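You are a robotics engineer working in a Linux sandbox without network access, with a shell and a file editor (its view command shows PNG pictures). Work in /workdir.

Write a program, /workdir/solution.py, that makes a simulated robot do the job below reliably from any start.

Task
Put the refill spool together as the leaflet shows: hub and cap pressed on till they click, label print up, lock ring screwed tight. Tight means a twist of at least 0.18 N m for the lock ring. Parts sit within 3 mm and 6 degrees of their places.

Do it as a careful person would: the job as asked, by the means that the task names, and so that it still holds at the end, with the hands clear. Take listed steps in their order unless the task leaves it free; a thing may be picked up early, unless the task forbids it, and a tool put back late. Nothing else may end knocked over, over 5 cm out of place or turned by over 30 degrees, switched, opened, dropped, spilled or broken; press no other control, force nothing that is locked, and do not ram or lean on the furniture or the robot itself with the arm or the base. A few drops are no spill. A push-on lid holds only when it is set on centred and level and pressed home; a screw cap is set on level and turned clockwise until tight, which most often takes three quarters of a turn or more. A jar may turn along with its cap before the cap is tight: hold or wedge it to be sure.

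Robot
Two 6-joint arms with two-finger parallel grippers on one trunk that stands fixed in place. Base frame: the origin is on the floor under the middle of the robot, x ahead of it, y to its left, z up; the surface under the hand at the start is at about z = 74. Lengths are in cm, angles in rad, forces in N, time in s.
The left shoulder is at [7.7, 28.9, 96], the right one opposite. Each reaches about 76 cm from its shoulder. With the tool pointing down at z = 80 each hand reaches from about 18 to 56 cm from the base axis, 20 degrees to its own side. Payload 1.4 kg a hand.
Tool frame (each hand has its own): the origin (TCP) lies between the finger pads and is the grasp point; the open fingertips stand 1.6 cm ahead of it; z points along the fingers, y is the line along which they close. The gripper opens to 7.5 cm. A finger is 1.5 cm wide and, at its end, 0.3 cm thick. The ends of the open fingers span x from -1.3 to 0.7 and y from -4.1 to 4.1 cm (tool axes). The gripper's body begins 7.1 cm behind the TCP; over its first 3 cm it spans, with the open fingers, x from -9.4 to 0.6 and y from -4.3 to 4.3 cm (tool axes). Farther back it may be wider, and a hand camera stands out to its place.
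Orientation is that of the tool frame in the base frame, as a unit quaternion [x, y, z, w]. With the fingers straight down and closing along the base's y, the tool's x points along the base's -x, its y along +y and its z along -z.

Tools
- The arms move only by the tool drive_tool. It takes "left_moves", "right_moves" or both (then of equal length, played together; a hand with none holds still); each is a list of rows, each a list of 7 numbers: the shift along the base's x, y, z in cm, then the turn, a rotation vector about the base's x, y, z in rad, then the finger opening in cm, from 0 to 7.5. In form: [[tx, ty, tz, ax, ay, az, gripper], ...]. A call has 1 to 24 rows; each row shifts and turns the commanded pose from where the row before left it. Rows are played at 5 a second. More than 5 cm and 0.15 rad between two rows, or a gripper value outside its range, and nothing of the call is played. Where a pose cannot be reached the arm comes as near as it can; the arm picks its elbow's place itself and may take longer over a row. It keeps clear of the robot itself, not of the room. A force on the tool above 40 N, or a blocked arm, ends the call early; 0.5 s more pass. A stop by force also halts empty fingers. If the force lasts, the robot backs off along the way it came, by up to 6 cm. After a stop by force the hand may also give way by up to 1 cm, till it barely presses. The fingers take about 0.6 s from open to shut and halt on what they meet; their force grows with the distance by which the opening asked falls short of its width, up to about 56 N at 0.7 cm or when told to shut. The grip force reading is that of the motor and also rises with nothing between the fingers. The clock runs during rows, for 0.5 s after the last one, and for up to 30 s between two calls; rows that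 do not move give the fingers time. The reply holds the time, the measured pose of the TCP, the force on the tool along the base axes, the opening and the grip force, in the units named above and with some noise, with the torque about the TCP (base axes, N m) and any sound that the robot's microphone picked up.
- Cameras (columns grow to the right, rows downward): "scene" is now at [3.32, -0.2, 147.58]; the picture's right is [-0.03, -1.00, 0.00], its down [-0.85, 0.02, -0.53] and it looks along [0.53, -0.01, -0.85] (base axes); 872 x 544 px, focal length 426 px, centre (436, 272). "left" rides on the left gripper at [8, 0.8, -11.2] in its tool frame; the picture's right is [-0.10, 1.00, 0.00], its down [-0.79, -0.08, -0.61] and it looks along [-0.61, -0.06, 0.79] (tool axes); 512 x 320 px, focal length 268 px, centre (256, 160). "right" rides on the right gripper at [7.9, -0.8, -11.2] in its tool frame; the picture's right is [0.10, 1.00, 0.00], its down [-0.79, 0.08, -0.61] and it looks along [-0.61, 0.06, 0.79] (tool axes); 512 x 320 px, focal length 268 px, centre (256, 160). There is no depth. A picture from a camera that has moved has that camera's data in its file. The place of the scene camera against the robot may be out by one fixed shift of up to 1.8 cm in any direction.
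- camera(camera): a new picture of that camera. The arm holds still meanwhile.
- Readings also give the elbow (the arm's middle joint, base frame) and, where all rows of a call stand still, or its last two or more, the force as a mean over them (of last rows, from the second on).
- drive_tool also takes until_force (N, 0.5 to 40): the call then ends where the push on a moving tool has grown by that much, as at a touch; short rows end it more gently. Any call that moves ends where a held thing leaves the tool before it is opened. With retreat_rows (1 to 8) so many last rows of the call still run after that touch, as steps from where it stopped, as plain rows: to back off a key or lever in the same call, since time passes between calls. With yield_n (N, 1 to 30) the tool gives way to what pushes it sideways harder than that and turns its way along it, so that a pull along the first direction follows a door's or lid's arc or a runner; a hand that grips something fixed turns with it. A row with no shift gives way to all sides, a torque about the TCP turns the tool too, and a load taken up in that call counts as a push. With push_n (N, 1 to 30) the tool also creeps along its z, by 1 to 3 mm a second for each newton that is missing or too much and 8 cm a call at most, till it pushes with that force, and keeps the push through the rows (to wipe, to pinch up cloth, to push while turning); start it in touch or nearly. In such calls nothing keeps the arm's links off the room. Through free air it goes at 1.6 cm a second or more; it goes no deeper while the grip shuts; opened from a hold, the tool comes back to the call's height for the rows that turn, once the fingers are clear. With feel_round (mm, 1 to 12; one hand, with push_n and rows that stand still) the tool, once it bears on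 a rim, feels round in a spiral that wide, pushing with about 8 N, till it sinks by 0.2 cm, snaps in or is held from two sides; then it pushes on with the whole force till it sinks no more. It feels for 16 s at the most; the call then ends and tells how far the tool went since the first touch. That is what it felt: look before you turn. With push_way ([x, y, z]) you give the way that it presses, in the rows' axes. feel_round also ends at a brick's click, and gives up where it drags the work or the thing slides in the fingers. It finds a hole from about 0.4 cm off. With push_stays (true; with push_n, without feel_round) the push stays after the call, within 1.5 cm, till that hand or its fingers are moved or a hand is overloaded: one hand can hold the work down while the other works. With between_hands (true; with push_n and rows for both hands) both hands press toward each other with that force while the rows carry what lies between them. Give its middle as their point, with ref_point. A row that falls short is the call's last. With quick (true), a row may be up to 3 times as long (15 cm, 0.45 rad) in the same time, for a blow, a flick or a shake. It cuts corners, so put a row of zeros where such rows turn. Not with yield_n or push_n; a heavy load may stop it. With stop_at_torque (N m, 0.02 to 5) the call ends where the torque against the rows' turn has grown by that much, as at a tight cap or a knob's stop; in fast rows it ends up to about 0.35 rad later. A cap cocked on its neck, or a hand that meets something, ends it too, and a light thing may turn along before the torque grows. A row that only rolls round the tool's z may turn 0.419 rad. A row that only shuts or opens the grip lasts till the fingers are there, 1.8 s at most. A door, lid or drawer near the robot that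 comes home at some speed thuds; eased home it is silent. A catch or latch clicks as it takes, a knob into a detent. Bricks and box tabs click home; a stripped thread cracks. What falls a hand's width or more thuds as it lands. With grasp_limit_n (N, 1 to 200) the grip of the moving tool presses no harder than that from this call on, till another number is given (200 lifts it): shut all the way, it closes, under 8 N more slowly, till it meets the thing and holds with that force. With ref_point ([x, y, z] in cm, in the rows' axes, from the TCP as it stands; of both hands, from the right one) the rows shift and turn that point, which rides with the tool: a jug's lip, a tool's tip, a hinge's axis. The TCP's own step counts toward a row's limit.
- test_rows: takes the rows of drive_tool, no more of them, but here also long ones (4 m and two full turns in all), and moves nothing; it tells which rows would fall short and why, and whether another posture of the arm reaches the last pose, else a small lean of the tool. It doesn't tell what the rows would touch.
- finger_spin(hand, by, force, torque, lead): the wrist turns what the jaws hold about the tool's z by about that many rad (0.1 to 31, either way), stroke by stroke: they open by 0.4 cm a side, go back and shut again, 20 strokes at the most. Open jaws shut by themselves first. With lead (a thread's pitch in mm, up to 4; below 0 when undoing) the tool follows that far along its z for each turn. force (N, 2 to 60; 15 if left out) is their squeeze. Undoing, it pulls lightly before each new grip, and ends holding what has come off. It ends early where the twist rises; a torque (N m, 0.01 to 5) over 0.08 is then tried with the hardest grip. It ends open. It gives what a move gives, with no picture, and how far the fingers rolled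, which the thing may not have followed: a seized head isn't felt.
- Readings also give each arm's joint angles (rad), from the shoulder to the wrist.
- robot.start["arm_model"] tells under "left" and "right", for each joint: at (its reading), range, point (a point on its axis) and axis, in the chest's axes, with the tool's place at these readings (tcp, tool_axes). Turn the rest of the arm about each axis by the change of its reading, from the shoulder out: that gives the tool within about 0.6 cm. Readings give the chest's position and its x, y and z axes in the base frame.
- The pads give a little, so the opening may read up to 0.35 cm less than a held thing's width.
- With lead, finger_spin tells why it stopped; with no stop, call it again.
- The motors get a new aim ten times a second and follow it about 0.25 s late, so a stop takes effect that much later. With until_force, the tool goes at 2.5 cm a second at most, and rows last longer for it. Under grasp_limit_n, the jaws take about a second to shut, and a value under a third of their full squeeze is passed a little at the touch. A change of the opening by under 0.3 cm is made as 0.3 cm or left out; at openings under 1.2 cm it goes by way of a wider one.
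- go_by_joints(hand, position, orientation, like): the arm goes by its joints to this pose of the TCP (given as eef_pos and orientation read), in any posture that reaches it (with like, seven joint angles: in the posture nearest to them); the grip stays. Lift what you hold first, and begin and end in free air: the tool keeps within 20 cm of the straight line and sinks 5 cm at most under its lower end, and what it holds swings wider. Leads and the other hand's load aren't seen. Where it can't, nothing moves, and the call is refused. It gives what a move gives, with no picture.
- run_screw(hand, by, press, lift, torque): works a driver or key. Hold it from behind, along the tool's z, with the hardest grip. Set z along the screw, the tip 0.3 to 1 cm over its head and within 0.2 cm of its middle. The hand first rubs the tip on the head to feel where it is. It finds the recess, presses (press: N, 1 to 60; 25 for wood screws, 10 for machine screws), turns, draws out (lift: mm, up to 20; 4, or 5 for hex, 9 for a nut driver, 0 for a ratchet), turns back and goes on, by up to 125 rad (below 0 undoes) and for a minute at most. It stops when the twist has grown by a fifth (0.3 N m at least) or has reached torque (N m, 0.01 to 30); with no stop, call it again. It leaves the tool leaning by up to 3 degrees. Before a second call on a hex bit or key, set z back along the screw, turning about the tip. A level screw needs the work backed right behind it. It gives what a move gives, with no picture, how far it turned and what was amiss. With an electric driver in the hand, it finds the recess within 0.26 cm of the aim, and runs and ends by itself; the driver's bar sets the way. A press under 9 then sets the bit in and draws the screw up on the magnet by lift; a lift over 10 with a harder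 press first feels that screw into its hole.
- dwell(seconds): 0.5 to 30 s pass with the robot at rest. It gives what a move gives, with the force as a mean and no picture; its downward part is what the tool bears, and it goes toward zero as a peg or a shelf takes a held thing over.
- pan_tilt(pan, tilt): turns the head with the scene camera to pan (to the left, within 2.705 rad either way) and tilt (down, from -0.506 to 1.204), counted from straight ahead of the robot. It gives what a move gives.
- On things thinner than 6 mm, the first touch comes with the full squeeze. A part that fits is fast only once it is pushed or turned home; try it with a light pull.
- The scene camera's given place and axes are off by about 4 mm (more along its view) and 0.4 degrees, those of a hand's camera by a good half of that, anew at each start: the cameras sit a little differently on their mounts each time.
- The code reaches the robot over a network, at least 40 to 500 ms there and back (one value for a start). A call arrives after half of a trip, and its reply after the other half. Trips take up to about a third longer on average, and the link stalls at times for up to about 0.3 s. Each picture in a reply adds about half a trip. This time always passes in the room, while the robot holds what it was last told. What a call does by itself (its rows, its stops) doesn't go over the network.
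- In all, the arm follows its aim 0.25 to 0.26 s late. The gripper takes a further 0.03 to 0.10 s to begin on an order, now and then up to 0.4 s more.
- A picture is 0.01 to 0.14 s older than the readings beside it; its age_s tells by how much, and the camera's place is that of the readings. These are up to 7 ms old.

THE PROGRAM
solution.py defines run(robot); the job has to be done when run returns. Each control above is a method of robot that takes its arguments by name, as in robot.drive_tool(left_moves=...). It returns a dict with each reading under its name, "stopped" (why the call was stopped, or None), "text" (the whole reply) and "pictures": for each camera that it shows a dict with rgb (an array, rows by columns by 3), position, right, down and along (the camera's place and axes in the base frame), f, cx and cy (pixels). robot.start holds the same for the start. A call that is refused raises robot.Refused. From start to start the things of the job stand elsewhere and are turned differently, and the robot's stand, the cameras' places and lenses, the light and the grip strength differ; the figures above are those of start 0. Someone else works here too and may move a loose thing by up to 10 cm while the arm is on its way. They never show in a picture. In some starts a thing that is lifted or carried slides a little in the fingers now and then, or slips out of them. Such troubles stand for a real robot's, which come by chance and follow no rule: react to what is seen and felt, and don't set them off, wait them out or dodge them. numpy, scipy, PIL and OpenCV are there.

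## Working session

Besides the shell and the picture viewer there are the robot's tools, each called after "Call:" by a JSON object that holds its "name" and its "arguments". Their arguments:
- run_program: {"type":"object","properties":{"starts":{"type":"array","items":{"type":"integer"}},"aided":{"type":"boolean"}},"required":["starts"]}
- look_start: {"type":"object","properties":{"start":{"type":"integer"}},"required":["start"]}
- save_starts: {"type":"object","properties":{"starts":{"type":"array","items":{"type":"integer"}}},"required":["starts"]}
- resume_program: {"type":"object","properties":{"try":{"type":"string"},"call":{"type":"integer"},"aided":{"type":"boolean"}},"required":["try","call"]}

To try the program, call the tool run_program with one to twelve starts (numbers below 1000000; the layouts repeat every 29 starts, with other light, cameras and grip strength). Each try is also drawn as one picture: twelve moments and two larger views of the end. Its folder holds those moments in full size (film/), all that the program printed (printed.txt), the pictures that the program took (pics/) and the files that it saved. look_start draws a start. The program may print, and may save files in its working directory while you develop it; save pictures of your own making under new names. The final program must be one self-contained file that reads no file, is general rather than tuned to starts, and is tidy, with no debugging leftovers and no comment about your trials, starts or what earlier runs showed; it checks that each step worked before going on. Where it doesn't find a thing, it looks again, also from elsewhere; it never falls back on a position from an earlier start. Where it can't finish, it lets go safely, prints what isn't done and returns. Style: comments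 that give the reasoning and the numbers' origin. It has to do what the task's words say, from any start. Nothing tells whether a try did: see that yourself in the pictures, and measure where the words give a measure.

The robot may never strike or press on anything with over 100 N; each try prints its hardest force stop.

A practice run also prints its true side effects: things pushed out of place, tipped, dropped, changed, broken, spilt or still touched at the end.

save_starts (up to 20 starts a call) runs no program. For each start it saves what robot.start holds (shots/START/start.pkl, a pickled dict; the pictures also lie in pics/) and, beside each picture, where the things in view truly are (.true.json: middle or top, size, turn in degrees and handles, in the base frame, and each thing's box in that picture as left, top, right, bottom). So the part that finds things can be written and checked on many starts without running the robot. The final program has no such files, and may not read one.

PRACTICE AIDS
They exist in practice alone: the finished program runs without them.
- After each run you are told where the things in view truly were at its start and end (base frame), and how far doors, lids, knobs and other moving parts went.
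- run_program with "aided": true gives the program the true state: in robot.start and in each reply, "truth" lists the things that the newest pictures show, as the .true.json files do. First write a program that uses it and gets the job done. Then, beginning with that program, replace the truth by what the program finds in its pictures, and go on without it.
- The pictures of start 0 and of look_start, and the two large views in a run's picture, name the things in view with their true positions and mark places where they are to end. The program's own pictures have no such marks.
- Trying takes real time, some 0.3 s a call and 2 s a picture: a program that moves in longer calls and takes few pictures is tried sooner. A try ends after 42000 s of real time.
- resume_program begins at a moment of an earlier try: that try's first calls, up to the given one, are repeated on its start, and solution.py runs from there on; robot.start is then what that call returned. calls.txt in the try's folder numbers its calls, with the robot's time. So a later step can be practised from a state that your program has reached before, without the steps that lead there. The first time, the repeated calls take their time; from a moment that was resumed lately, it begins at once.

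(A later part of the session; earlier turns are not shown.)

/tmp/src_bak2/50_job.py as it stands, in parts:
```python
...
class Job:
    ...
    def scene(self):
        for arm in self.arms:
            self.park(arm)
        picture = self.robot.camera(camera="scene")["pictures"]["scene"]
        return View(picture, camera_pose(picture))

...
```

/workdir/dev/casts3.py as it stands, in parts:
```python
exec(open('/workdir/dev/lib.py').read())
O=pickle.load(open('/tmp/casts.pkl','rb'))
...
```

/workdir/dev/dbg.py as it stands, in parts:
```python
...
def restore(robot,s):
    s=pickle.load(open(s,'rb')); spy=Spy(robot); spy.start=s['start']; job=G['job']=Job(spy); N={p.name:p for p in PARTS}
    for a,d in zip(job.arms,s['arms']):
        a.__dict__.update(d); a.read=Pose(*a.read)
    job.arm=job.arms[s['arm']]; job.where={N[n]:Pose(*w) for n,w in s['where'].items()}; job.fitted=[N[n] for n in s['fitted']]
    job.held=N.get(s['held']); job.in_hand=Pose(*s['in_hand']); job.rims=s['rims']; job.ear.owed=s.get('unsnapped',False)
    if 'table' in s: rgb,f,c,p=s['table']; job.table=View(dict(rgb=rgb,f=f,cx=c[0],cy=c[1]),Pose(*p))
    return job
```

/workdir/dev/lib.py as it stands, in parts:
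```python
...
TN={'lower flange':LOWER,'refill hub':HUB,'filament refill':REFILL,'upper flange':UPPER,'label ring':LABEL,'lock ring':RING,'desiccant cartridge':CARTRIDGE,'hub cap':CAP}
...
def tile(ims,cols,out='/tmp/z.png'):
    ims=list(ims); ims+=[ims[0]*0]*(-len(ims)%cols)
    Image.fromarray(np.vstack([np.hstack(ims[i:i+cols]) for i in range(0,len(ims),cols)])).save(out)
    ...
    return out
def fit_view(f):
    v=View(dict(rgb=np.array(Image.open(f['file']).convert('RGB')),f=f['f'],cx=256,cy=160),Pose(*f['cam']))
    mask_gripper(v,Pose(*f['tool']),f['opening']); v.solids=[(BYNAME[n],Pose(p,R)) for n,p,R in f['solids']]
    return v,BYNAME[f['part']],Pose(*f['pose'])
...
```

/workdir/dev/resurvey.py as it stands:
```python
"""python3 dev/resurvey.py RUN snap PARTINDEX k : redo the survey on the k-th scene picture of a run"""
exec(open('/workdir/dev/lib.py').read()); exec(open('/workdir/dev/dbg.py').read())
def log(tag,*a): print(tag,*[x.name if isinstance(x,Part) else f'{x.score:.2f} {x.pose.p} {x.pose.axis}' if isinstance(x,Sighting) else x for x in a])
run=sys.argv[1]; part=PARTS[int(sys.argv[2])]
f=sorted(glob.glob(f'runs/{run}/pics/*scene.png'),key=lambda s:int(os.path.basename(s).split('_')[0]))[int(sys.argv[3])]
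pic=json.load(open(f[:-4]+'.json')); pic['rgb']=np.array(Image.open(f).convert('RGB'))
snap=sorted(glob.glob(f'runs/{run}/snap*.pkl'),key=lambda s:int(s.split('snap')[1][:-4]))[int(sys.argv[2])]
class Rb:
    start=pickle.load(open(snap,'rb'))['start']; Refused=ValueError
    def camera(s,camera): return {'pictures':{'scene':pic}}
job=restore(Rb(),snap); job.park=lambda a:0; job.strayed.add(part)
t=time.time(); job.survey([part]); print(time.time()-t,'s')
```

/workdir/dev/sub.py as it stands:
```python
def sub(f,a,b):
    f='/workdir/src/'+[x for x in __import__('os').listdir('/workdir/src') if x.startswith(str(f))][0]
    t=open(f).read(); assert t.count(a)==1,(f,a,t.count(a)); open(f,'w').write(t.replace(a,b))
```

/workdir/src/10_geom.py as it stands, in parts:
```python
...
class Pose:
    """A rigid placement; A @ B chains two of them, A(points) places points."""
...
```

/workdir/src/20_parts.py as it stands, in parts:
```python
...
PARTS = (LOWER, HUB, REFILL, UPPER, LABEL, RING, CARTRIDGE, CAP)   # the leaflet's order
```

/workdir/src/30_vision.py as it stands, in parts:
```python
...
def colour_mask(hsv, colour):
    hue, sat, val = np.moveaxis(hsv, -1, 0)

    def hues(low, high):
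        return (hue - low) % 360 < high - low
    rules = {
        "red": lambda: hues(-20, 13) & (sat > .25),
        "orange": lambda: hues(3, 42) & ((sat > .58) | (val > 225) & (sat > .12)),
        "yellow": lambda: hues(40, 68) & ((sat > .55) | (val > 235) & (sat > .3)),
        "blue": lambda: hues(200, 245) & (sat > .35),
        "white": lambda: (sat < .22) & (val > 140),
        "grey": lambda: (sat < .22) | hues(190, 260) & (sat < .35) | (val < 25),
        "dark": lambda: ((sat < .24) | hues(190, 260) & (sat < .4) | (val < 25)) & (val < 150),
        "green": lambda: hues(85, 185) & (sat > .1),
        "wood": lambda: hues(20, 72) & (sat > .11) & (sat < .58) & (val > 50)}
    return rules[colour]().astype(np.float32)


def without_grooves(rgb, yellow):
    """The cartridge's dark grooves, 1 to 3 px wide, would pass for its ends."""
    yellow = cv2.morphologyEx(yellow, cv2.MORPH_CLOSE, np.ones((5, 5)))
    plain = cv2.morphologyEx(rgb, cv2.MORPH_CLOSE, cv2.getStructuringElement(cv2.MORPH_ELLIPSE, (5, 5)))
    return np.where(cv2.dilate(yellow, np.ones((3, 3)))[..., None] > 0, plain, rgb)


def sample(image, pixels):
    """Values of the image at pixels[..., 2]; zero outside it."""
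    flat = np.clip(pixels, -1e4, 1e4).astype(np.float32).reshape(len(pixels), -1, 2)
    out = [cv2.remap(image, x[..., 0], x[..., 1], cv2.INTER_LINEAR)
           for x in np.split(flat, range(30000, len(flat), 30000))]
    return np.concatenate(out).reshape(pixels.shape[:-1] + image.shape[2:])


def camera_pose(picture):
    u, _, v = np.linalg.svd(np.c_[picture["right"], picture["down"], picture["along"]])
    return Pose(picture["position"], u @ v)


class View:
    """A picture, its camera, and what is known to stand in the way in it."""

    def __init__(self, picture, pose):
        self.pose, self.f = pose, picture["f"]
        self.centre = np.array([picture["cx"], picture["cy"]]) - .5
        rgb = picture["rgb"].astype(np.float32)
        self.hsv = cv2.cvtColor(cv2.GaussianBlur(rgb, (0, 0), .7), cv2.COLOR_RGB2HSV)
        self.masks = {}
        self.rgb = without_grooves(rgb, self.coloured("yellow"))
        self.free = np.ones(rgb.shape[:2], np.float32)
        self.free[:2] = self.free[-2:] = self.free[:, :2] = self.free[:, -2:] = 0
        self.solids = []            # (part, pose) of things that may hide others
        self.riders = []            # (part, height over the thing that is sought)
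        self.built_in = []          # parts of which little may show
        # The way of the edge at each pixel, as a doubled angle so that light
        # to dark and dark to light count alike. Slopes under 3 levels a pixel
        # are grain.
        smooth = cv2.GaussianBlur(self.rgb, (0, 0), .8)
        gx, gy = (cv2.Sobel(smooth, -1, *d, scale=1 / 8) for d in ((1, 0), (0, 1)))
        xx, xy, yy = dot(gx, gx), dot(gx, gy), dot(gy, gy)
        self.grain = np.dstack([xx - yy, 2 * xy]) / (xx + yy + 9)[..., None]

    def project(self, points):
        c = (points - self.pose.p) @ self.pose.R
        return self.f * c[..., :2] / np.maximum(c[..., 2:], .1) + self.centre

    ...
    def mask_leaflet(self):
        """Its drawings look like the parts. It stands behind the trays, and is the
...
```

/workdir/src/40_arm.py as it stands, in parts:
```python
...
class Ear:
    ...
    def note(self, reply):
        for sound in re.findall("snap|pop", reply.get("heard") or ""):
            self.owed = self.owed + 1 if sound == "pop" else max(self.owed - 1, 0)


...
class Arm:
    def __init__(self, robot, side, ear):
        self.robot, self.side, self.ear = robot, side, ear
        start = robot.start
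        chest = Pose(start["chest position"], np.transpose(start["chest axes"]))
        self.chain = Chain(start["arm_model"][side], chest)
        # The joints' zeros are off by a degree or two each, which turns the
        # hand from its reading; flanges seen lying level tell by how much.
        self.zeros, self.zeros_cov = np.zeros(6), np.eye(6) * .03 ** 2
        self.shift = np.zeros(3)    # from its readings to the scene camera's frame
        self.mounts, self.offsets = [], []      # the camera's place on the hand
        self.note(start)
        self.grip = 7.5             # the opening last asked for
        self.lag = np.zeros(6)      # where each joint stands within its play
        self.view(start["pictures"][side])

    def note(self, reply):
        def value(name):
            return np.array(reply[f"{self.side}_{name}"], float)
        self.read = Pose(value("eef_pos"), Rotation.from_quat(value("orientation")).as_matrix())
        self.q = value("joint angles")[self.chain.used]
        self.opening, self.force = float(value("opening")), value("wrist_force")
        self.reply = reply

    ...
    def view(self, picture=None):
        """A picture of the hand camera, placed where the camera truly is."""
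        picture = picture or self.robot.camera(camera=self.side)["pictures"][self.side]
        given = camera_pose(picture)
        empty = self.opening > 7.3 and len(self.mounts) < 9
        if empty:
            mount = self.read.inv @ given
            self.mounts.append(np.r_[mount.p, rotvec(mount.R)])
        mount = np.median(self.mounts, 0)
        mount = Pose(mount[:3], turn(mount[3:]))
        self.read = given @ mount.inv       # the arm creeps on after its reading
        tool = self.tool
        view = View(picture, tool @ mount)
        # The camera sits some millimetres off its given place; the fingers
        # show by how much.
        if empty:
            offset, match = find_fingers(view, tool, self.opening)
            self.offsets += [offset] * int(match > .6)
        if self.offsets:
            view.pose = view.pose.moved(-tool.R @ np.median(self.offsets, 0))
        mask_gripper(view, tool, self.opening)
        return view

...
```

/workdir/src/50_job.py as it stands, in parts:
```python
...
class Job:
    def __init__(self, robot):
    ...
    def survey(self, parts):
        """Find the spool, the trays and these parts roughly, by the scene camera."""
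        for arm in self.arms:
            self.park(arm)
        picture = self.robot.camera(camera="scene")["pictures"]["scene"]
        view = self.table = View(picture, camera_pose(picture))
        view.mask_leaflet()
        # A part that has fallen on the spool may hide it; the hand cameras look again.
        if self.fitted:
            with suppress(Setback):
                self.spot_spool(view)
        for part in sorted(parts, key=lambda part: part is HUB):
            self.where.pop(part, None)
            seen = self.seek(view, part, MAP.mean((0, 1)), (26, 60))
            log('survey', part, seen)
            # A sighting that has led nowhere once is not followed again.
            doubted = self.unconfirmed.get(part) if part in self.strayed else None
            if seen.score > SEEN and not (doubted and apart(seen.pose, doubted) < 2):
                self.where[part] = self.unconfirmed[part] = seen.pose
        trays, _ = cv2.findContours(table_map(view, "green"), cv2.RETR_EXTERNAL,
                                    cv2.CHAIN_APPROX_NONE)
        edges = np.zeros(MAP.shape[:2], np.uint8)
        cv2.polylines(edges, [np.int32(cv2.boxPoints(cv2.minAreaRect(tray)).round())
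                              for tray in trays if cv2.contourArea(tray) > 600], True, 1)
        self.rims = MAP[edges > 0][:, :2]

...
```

```bash
cd /workdir && python3 - <<'EOF'
exec(open('dev/sub.py').read())
sub(30,'''def without_grooves(rgb, yellow):''','''def white_balance(picture):
    """Gains for red, green and blue that take most of a camera's colour cast
    out, judged by the table, whose wood is 1.13 : 1 : 0.77 on average."""
    rgb = picture["rgb"][::4, ::4].astype(np.float32)
    hue, sat, val = np.moveaxis(cv2.cvtColor(rgb, cv2.COLOR_RGB2HSV), -1, 0)
    wood = rgb[(hue > 10) & (hue < 75) & (sat > .08) & (sat < .62) & (val > 90) & (val < 250)]
    if len(wood) < 300:
        return np.ones(3, np.float32)
    return np.float32([1.13, 1, .77] / np.median(wood / wood[:, 1:2], 0)) ** .7


def without_grooves(rgb, yellow):''')
sub(30,'''    def __init__(self, picture, pose):
        self.pose, self.f''','''    def __init__(self, picture, pose, gains=1):
        self.pose, self.f''')
sub(30,'''        self.hsv = cv2.cvtColor(cv2.GaussianBlur(rgb, (0, 0), .7), cv2.COLOR_RGB2HSV)
''','''        soft = cv2.GaussianBlur(rgb, (0, 0), .7)
        glare = soft.min(-1, keepdims=True) > 235       # white in any cast
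        self.hsv = cv2.cvtColor(np.where(glare, soft, soft * gains), cv2.COLOR_RGB2HSV)
        self.hsv[..., 2] = soft.max(-1)
''')
sub(30,'hues(40, 68) & ((sat','hues(39, 72) & ((sat')
sub(40,'''        self.note(start)
        self.grip = 7.5 ''','''        self.gains = white_balance(start["pictures"][side])
        self.note(start)
        self.grip = 7.5 ''')
sub(40,'view = View(picture, tool @ mount)','view = View(picture, tool @ mount, self.gains)')
sub(50,'view = self.table = View(picture, camera_pose(picture))','view = self.table = View(picture, camera_pose(picture), white_balance(picture))')
t=open('dev/lib.py').read()
t=t.replace("cx=256,cy=160),Pose(*f['cam']))","cx=256,cy=160),Pose(*f['cam']),gains_of(f))").replace("def fit_view(f):","_G={}\ndef gains_of(f):\n    k=os.path.dirname(f['file'])+'/000_'+f['file'].split('_')[-1]\n    if k not in _G: _G[k]=white_balance(dict(rgb=np.array(Image.open(k).convert('RGB')))) if os.path.exists(k) else 1\n    return _G[k]\ndef fit_view(f):")
open('dev/lib.py','w').write(t)
EOF
cat > dev/survey_all.py <<'EOF'
"""first survey of each recorded run, redone with the present source"""
exec(open('/workdir/dev/lib.py').read())
def log(*a): pass
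D=sorted(glob.glob('runs/03[478]*')+glob.glob('runs/04[12]*'))[int(sys.argv[1])::2]
if len(sys.argv)>2: white_balance=lambda p:1
S=[]
for d in D:
    f=sorted(glob.glob(d+'/pics/*scene.png'),key=lambda s:int(os.path.basename(s).split('_')[0]))[1]
    pic=json.load(open(f[:-4]+'.json')); pic['rgb']=np.array(Image.open(f).convert('RGB'))
    L=pickle.load(open(d+'/log.pkl','rb')); n=[k for k,l in enumerate(L) if l[0]=='camera'][0]; T={TN[t['name']]:t for t in L[n][2]['truth'] if t['name'] in TN}
    job=Job.__new__(Job); job.arms=[]; job.where={}; job.fitted=[]; job.strayed=set(); job.unconfirmed={}
    class R:
        def camera(s,camera): return {'pictures':{'scene':pic}}
    job.robot=R(); sc={}
    def log(tag,part,seen): sc[part]=seen.score
    job.survey(PARTS)
    bad=[(p.name,round(sc[p],2)) for p in T if p not in job.where or np.linalg.norm((job.where[p].p-T[p]['centre'])[:2])>3 or p in job.strayed]
    S.append([sc[p] for p in PARTS]); 
    if bad: print(d,white_balance(pic),bad,flush=True)
print(len(S),np.min(S,0).round(2),np.percentile(S,10,axis=0).round(2))
EOF
(python3 dev/survey_all.py 0 > /tmp/a.txt 2>&1 &  python3 dev/survey_all.py 1 > /tmp/b.txt 2>&1; wait; cat /tmp/a.txt /tmp/b.txt)
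```

```text
29 [0.86 0.62 0.82 0.73 0.98 0.9  0.65 0.71] [0.87 0.64 0.9  0.73 0.98 0.91 0.78 0.73]
runs/041_start68 [1.0412015  1.         0.96766585] [('desiccant cartridge', 0.59)]
28 [0.86 0.59 0.87 0.71 0.98 0.9  0.57 0.68] [0.87 0.66 0.91 0.74 0.99 0.91 0.79 0.75]
```

```bash
cd /workdir && grep -n "" runs/042_start70/debug.txt | sed -n '/DROP cap/,$p' | cut -c1-170 | head -24; echo; grep -n "" runs/042_start77/debug.txt | sed -n '/DROP lock/,$p' | cut -c1-170 | grep -v "neck\|ring lock\| state\|spot upper" | head -90
```

```text
253:775 r DROP cap true [ 40.3 -12.9  74. ] t0 0.8
254:775 r SETBACK test drop
255:782 r spot upper  true [33.4 -5.7 78.2] t0 s0.83 [34.45 -6.22 78.  ] lean[0.2 0.2]
256:782 r survey cap true [ 40.3 -12.9  74. ] t0 s0.96 [ 71.62 -14.81  78.19] lean[43.23 -9.04]
257:785 r spot cap true [ 40.3 -12.9  74. ] t0 s0.79 [ 72.1  -15.98  78.48] lean[40.71  2.59]
258:788 r spot cap true [ 40.3 -12.9  74. ] t0 s0.67 [ 72.26 -16.1   78.46] lean[49.13 -3.64]
259:791 r spot cap true [ 40.3 -12.9  74. ] t0 s0.76 [ 71.92 -15.56  78.69] lean[48.33 -6.54]
260:794 r spot cap true [ 40.3 -12.9  74. ] t0 s0.56 [ 72.37 -15.93  78.15] lean[49.56 -0.14]
261:797 r spot cap true [ 40.3 -12.9  74. ] t0 s0.68 [ 69.53 -15.61  77.34] lean[44.08 -4.02]
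262:797 r SETBACK the cap cannot be taken where it lies
263:804 r spot upper  true [33.4 -5.7 78.2] t0 s0.83 [34.49 -6.23 77.9 ] lean[0.05 0.21]
264:804 r survey cap true [ 40.3 -12.9  74. ] t0 s0.96 [ 71.6  -14.8   78.21] lean[43.31 -8.29]
265:807 r spot cap true [ 40.3 -12.9  74. ] t0 s0.80 [ 72.1  -15.97  78.53] lean[40.22  2.96]
266:810 r spot cap true [ 40.3 -12.9  74. ] t0 s0.70 [ 73.03 -15.67  77.93] lean[33.05 20.18]
267:813 r spot cap true [ 40.3 -12.9  74. ] t0 s0.72 [ 70.09 -16.11  77.28] lean[38.59  2.  ]
268:816 r spot cap true [ 40.3 -12.9  74. ] t0 s0.66 [ 72.84 -15.87  78.36] lean[43.51 -4.97]
269:820 r spot cap true [ 40.3 -12.9  74. ] t0 s0.78 [ 72.04 -15.36  78.61] lean[41.68 -3.53]
270:820 r SETBACK the cap cannot be taken where it lies
271:826 r spot upper  true [33.4 -5.7 78.2] t0 s0.83 [34.51 -6.23 77.88] lean[0.02 0.22]
272:826 r survey cap true [ 40.3 -12.9  74. ] t0 s0.96 [ 71.62 -14.81  78.19] lean[43.24 -9.04]
273:829 r spot cap true [ 40.3 -12.9  74. ] t0 s0.77 [ 72.28 -15.94  78.57] lean[40.64  1.99]
274:832 r spot cap true [ 40.3 -12.9  74. ] t0 s0.75 [ 72.35 -16.09  78.53] lean[49.53 -5.3 ]
275:835 r spot cap true [ 40.3 -12.9  74. ] t0 s0.76 [ 71.6  -15.79  78.49] lean[46.47  7.04]
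276:838 r spot cap true [ 40.3 -12.9  74. ] t0 s0.61 [ 75.34 -13.51  75.38] lean[33.19 37.38]

125:317 r DROP lock r true [ 35. -13.  74.] t180 0.72
126:317 r SETBACK test drop
128:324 r survey lock r true [ 35. -13.  74.] t180 s0.94 [ 35.13 -13.56  73.73] lean[ 0.29 -0.06]
129:327 r spot lock r true [ 35. -13.  74.] t180 s0.96 [ 35.23 -13.64  73.78] lean[0.32 0.02]
130:330 r spot lock r true [ 35. -13.  74.] t180 s0.95 [ 35.2  -13.55  73.8 ] lean[0.18 0.1 ]
131:333 r grasp [-0.73  0.   -1.  ]
133:337 r shut p[ 35.22 -13.45  75.99] F[-1.3 -0.3  2.4] Tz -0.02 op 5.36 gf 47.4 
134:339 r load lock r true [ 35.2 -12.9  76.3] t180 s0.92 [ 35.41 -13.41  76.16] lean[0.17 1.02] [0.06 0.01 0.05]
135:343 r load lock r true [34.  -0.3 82.3] t180 s0.85 [33.89 -0.93 82.57] lean[0.01 0.1 ] [ 0.11 -0.   -0.09]
138:345 r load lock r true [34.  -0.1 81.7] t180 s0.85 [33.9  -0.69 81.93] lean[0.01 0.41] [ 0.06 -0.   -0.05]
141:349 r load lock r true [34.  -0.2 80.7] t179 s0.86 [33.92 -0.78 80.98] lean[-0.    0.92] [-0.02  0.01  0.03]
144:352 r aim lock r believed [0.05 0.02 1.59] true [0.  0.  1.6] err 0.06 lean [0.64 1.06] t179
149:364 r inspect lock r true [34.  -0.1 78.8] t180 s0.85 [33.81 -0.79 79.63] lean[-0.8  -2.22] [-0.03  0.03 -0.33]
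156:383 r shut p[34.03 -0.9  81.27] F[-2.1 -1.4  1.4] Tz 0.03 op 5.36 gf 47.1 
157:386 r load lock r true [34.2 -0.1 81.4] t180 s0.83 [34.2  -0.81 81.73] lean[-0.68 -0.1 ] [-0.09  0.    0.03]
158:391 r load lock r true [ 33.  -50.2  75.9] t178 s0.94 [ 33.02 -50.58  76.06] lean[ 1.1  -0.37] [-0.06  0.01  0.05]
159:402 r spot lock r true [ 32.9 -50.   74. ] t180 s0.95 [ 32.89 -50.44  74.02] lean[0.61 0.6 ]
160:406 r spot lock r true [ 32.9 -50.   74. ] t180 s0.94 [ 33.07 -50.78  75.06] lean[-1.69 -1.98]
161:409 r spot lock r true [ 32.9 -50.   74. ] t180 s0.94 [ 33.19 -50.7   75.01] lean[-1.1  -1.09]
162:413 r grasp [-1.39  0.7  -1.  ]
164:419 r shut p[ 33.41 -50.22  75.31] F[-1.6  0.7  5.8] Tz 0.02 op 5.36 gf 50.0 
165:422 r load lock r true [ 33.2 -49.9  76.4] t180 s0.93 [ 33.59 -50.69  77.39] lean[-1.95  0.33] [-0.06  0.01  0.09]
166:422 r aside -2.44 False
167:426 r load lock r true [ 32.8 -49.9  76.3] t104 s0.94 [ 33.1  -51.06  79.78] lean[ 3.31 55.33] [-0.01  0.01 -0.08]
168:439 r spot lock r true [ 32.8 -50.   73.8] t104 s0.94 [ 32.16 -46.87  75.5 ] lean[-0.47  0.27]
169:443 r spot lock r true [ 32.8 -50.   73.8] t104 s0.94 [ 31.93 -47.23  75.11] lean[-0.76 -2.25]
170:446 r spot lock r true [ 32.8 -50.   73.8] t104 s0.93 [ 32.04 -47.18  75.19] lean[-1.05 -1.22]
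171:450 r grasp [-2.06  0.7  -1.  ]
173:457 r shut p[ 32.43 -46.76  75.42] F[-0.3  0.9  9.1] Tz -0.05 op 5.4 gf 51.5 
174:460 r load lock r true [ 32.3 -46.5  76.3] t180 s0.94 [ 32.26 -47.42  77.49] lean[-0.04  0.4 ] [-0.15  0.02  0.19]
175:460 r aside -2.45 False
176:464 r load lock r true [ 32.9 -50.1  75.5] t104 s0.93 [ 33.18 -51.24  79.82] lean[ 3.69 55.16] [-0.04  0.   -0.04]
177:478 r spot lock r true [ 32.8 -50.   72.9] t104 s0.94 [ 33.43 -47.43  75.5 ] lean[-0.25  0.33]
178:483 r spot lock r true [ 32.8 -50.   72.9] t104 s0.94 [ 33.18 -47.31  75.05] lean[-1.35 -1.  ]
179:486 r spot lock r true [ 32.8 -50.   72.9] t104 s0.94 [ 33.25 -47.4   75.19] lean[-1.61 -1.15]
180:488 r grasp [ 0.69  0.7  -1.  ]
182:494 r shut p[ 32.95 -47.92  75.43] F[-0.5 -0.9  3.5] Tz 0.04 op 5.36 gf 49.8 
183:496 r load lock r true [ 33.1 -46.9  76.1] t180 s0.81 [ 33.17 -47.2   77.3 ] lean[-3.2  -0.95] [-0.02  0.09 -0.02]
184:496 r aside -2.38 False
185:501 r load lock r true [ 32.8 -50.2  76. ] t100 s0.91 [ 33.13 -51.31  79.57] lean[ 3.94 56.08] [-0.06 -0.04  0.02]
186:512 r spot lock r true [ 33.5 -50.7  73.6] t90 s0.90 [ 33.72 -51.84  76.95] lean[ 4.24 57.12]
187:516 r spot lock r true [ 33.5 -50.7  73.6] t90 s0.88 [ 33.61 -52.05  76.49] lean[ 4.43 57.1 ]
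188:520 r spot lock r true [ 33.5 -50.7  73.6] t90 s0.90 [ 33.67 -52.12  76.52] lean[ 4.75 57.08]
189:523 r grasp [-1.66  0.7  -1.  ]
191:532 r shut p[ 33.98 -50.83  77.18] F[-0.3  0.9  0.2] Tz 0.0 op 5.36 gf 47.9 
192:534 r load lock r true [ 34.  -50.8  76. ] t90 s0.79 [ 34.22 -52.05  79.1 ] lean[ 5.61 56.99] [ 0.06  0.01 -0.16]
193:534 r aside -0.91 False
194:538 r load lock r true [ 32.8 -50.   76.1] t15 s0.96 [ 33.21 -50.56  77.35] lean[-2.19 15.6 ] [ 0.01  0.   -0.03]
195:552 r spot lock r true [ 32.8 -49.9  74. ] t0 s0.97 [ 33.15 -50.34  74.41] lean[0.42 0.59]
196:552 r SETBACK there is no good hold on the lock ring
198:559 r survey lock r true [ 32.8 -49.9  74. ] t0 s0.93 [ 33.31 -50.49  73.69] lean[ 0.43 -0.21]
199:562 r spot lock r true [ 32.8 -49.9  74. ] t0 s0.96 [ 32.74 -50.33  73.68] lean[1.04 0.45]
200:565 r spot lock r true [ 33.2 -59.6  74. ] t0 s0.94 [ 33.3  -60.01  74.01] lean[0.73 0.71]
201:569 r spot lock r true [ 33.2 -59.6  74. ] t0 s0.96 [ 33.18 -60.06  73.93] lean[0.84 0.58]
202:574 r spot lock r true [ 33.2 -59.6  74. ] t0 s0.93 [ 33.37 -59.88  74.05] lean[0.84 0.76]
203:576 r grasp [-0.08  0.   -1.  ]
205:580 r shut p[ 33.4  -59.82  76.18] F[ 0.  -0.3 -0.3] Tz 0.01 op 5.36 gf 46.4 
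206:582 r load lock r true [ 33.5 -59.7  76.3] t1 s0.95 [ 33.66 -59.96  76.48] lean[0.67 1.42] [ 0.01 -0.02 -0.1 ]
207:587 r load lock r true [34.  -0.9 81.1] t3 s0.90 [33.84 -1.46 81.45] lean[1.85 2.62] [ 0.01 -0.01 -0.06]
210:589 r load lock r true [34.2 -0.2 81.4] t1 s0.88 [34.15 -0.74 81.81] lean[-0.31  0.68] [ 0.04  0.   -0.08]
213:595 r load lock r true [34.1 -0.2 80.8] t1 s0.90 [33.95 -0.73 81.09] lean[0.17 0.93] [ 0.02  0.   -0.03]
216:598 r aim lock r believed [0.02 0.03 1.24] true [0.  0.1 1.1] err 0.08 lean [0.62 0.69] t1
221:607 r inspect lock r true [33.9 -0.2 79.7] t0 s0.94 [33.9  -0.79 79.9 ] lean[0.65 0.68] [ 0.04  0.06 -0.07]
267:SNAP 808
268:808 r STEP desicc true [57.1 22.7 74.4] t0
269:814 l spot desicc true [57.1 22.7 74.4] t0 s0.96 [56.94 22.13 74.38] lean[0.43 0.46]
270:818 l spot desicc true [57.1 22.7 74.4] t0 s0.97 [56.97 22.41 74.48] lean[0.16 0.03]
271:823 l grasp [ 1.6  0.  -1. ]
273:828 l shut p[56.92 22.46 78.93] F[ 0.4 -0.8  0.1] Tz 0.0 op 2.81 gf 18.5 
274:830 l load desicc true [57.  22.7 76.5] t1 s0.96 [56.9  22.34 76.7 ] lean[ 1.09 -0.04] [-0.   -0.02 -0.01]
275:834 HEARD thud
276:835 l DROP desicc true [36.7  8.4 73.7] t90 0.49
277:835 l SETBACK test drop
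279:841 l survey desicc true [36.7  8.4 73.7] t90 s0.73 [38.72  8.38 75.54] lean[-54.69 -16.69]
280:844 l spot desicc true [36.7  8.4 73.7] t90 s0.91 [38.88  8.41 75.38] lean[-55.09 -15.67]
281:847 l spot desicc true [36.7  8.4 73.7] t90 s0.89 [39.18  8.51 75.1 ] lean[-54.57 -17.26]
282:850 l spot desicc true [36.7  8.4 73.7] t90 s0.79 [39.04  8.41 75.05] lean[-55.12 -15.56]
283:853 l spot desicc true [36.7  8.4 73.7] t90 s0.85 [38.86  8.48 75.46] lean[-54.88 -16.4 ]
284:856 l spot desicc true [36.7  8.4 73.7] t90 s0.96 [38.98  8.59 75.4 ] lean[-54.92 -16.32]
285:856 l SETBACK the desiccant cartridge cannot be taken where it lies
287:863 l survey desicc true [36.7  8.4 73.7] t90 s0.74 [38.7   8.4  75.52] lean[-54.46 -17.29]
288:866 l spot desicc true [36.7  8.4 73.7] t90 s0.94 [38.81  8.43 75.46] lean[-55.2  -15.26]
289:869 l spot desicc true [36.7  8.4 73.7] t90 s0.92 [39.08  8.5  75.19] lean[-54.82 -16.66]
290:872 l spot desicc true [36.7  8.4 73.7] t90 s0.95 [38.97  8.67 75.46] lean[-54.52 -17.59]
291:875 l spot desicc true [36.7  8.4 73.7] t90 s0.87 [38.83  8.47 75.64] lean[-54.97 -15.85]
292:878 l spot desicc true [36.7  8.4 73.7] t90 s0.96 [38.99  8.62 75.46] lean[-54.97 -16.14]
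293:878 l SETBACK the desiccant cartridge cannot be taken where it lies
295:885 l survey desicc true [36.7  8.4 73.7] t90 s0.75 [38.65  8.39 75.55] lean[-54.3  -17.44]
296:888 l spot desicc true [36.7  8.4 73.7] t90 s0.94 [39.27  8.37 74.97] lean[-53.08 -20.7 ]
297:891 l spot desicc true [36.7  8.4 73.7] t90 s0.92 [39.21  8.51 75.09] lean[-54.37 -17.69]
```

```bash
cd /workdir && python3 - <<'EOF'
exec(open('/workdir/dev/lib.py').read())
ims=[]
fs=pickle.load(open('/tmp/scenes.pkl','rb'))+[sorted(glob.glob(d+'/pics/*scene.png'),key=lambda s:int(os.path.basename(s).split('_')[0]))[-1] for d in sorted(glob.glob('runs/042*'))]
R=[]
for f in fs:
    pic=json.load(open(f[:-4]+'.json')); pic['rgb']=np.array(Image.open(f).convert('RGB'))
    v=View(pic,camera_pose(pic),white_balance(pic)); v.mask_leaflet()
    R.append(((v.free[2:-2,2:-2]==0).sum(),f,cv2.resize((pic['rgb']*(.5+.5*v.free[...,None]*[1,1,1]+(1-v.free[...,None])*[0,0,.5])).astype(np.uint8),(436,272),interpolation=cv2.INTER_AREA)))
R.sort(key=lambda r:r[0]); print([(r[0],r[1].split('/')[1]) for r in R[:8]+R[-3:]])
tile([r[2] for r in R[:5]+R[-3:]+[r for r in R if '042_start70' in r[1]]],3)
EOF
```

```text
[(np.int64(19541), '038_start53'), (np.int64(20337), '039_start100'), (np.int64(20695), '039_start105'), (np.int64(20757), '038_start36'), (np.int64(21221), '038_start39'), (np.int64(21847), '037_start26'), (np.int64(21920), '034_start26'), (np.int64(22165), '038_start29'), (np.int64(36993), '042_start75'), (np.int64(38035), '042_start77'), (np.int64(38613), '038_start34')]
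```

View /tmp/z.png

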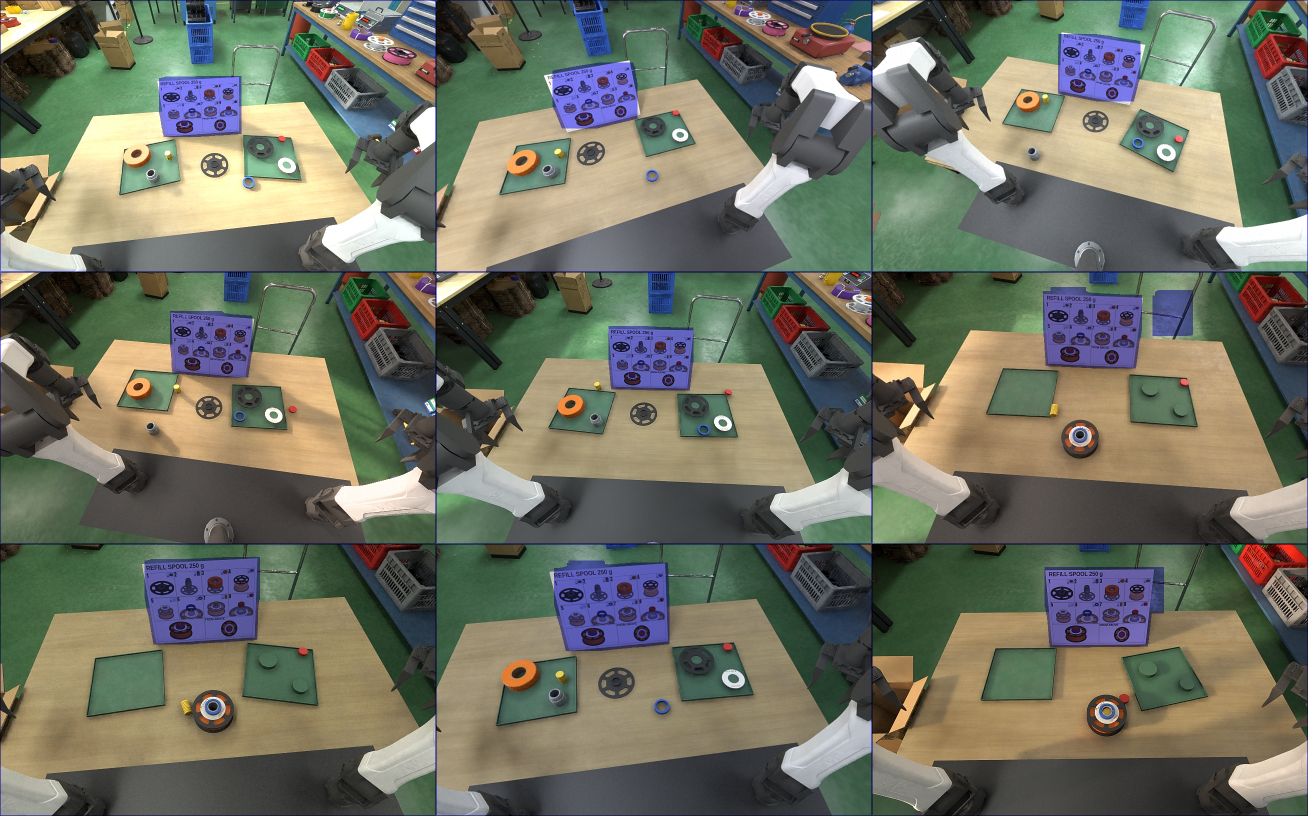

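```bash
cd /workdir && sed -i 's/View(dict(rgb=rgb,f=f,cx=c\[0\],cy=c\[1\]),Pose(\*p))/View(dict(rgb=rgb,f=f,cx=c[0],cy=c[1]),Pose(*p),white_balance(dict(rgb=rgb)))/' dev/dbg.py && python3 dev/resurvey.py 042_start70 7 -1; python3 - <<'EOF'
exec(open('/workdir/dev/lib.py').read())
fs=sorted(glob.glob('runs/042_start70/pics/*scene.png'),key=lambda s:int(os.path.basename(s).split('_')[0]))
for f in fs[1::2]:
    pic=json.load(open(f[:-4]+'.json')); pic['rgb']=np.array(Image.open(f).convert('RGB')); r=[]
    for g in (1,white_balance(pic)):
        v=View(pic,camera_pose(pic),g); v.mask_leaflet(); r.append((int((v.free[2:-2,2:-2]==0).sum()),float(sample(v.free,v.project(np.array([[[71.6,-14.8,78.2]]])))[0,0])))
    print(f[-13:],r,v.project(np.array([71.6,-14.8,78.2])))
import collections
X=[]
for d in sorted(glob.glob('shots/*')):
    T=json.load(open(d+'/pics/000_scene.true.json')); T=T if isinstance(T,list) else T.get('things') or T.get('truth') or list(T.values())[0]
    X+=[(t['name'],*t['centre']) for t in T]
for n in sorted({x[0] for x in X}):
    a=np.array([x[1:] for x in X if x[0]==n]); print(n,len(a),a.min(0),a.max(0))
EOF
```

```text
spot upper flange 0.83 [34.46 -6.23 77.98] [0. 0. 1.]
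survey cap 0.85 [ 41.2  -13.33  74.31] [-0.  0.  1.]
33.63788914680481 s
006_scene.png [(23578, 1.0), (36087, 0.0)] [499.13891001 180.86074545]
420_scene.png [(22866, 1.0), (35891, 0.0)] [499.13891001 180.86074545]
840_scene.png [(22714, 1.0), (36171, 0.0)] [499.13891001 180.86074545]
886_scene.png [(22621, 1.0), (36069, 0.0)] [499.13891001 180.86074545]
931_scene.png [(22736, 1.0), (35676, 0.0)] [499.13891001 180.86074545]
975_scene.png [(22891, 1.0), (35889, 0.0)] [499.13891001 180.86074545]
desiccant cartridge 45 [49.5 17.2 76.4] [66.4 41.8 76.8]
filament refill 49 [49.7 29.7 76.2] [62.3 50.8 76.2]
flange tray 49 [ 49.4 -37.4  75.1] [ 57.7 -13.3  75.1]
hub cap 49 [ 49.5 -43.7  74.9] [67.2  0.1 75.4]
label ring 49 [ 41.8 -46.1  76.3] [ 51.5 -20.9  76.3]
lock ring 49 [ 28.9 -30.4  74.7] [44.2 -2.3 75.1]
lower flange 49 [45.8 -7.6 74.6] [54.9 15.5 74.6]
near end flap 16 [40.  68.5 74.1] [45.  83.5 74.1]
refill hub 49 [25.7 23.3 76.8] [48.3 43.6 77.2]
refill spool leaflet 5 [77.3  9.8 87.3] [78.3 16.7 87.3]
refill tray 49 [49.9 26.8 74.6] [56.6 46.1 74.6]
upper flange 49 [ 53.6 -31.6  76.4] [61.8 -8.2 76.4]
```

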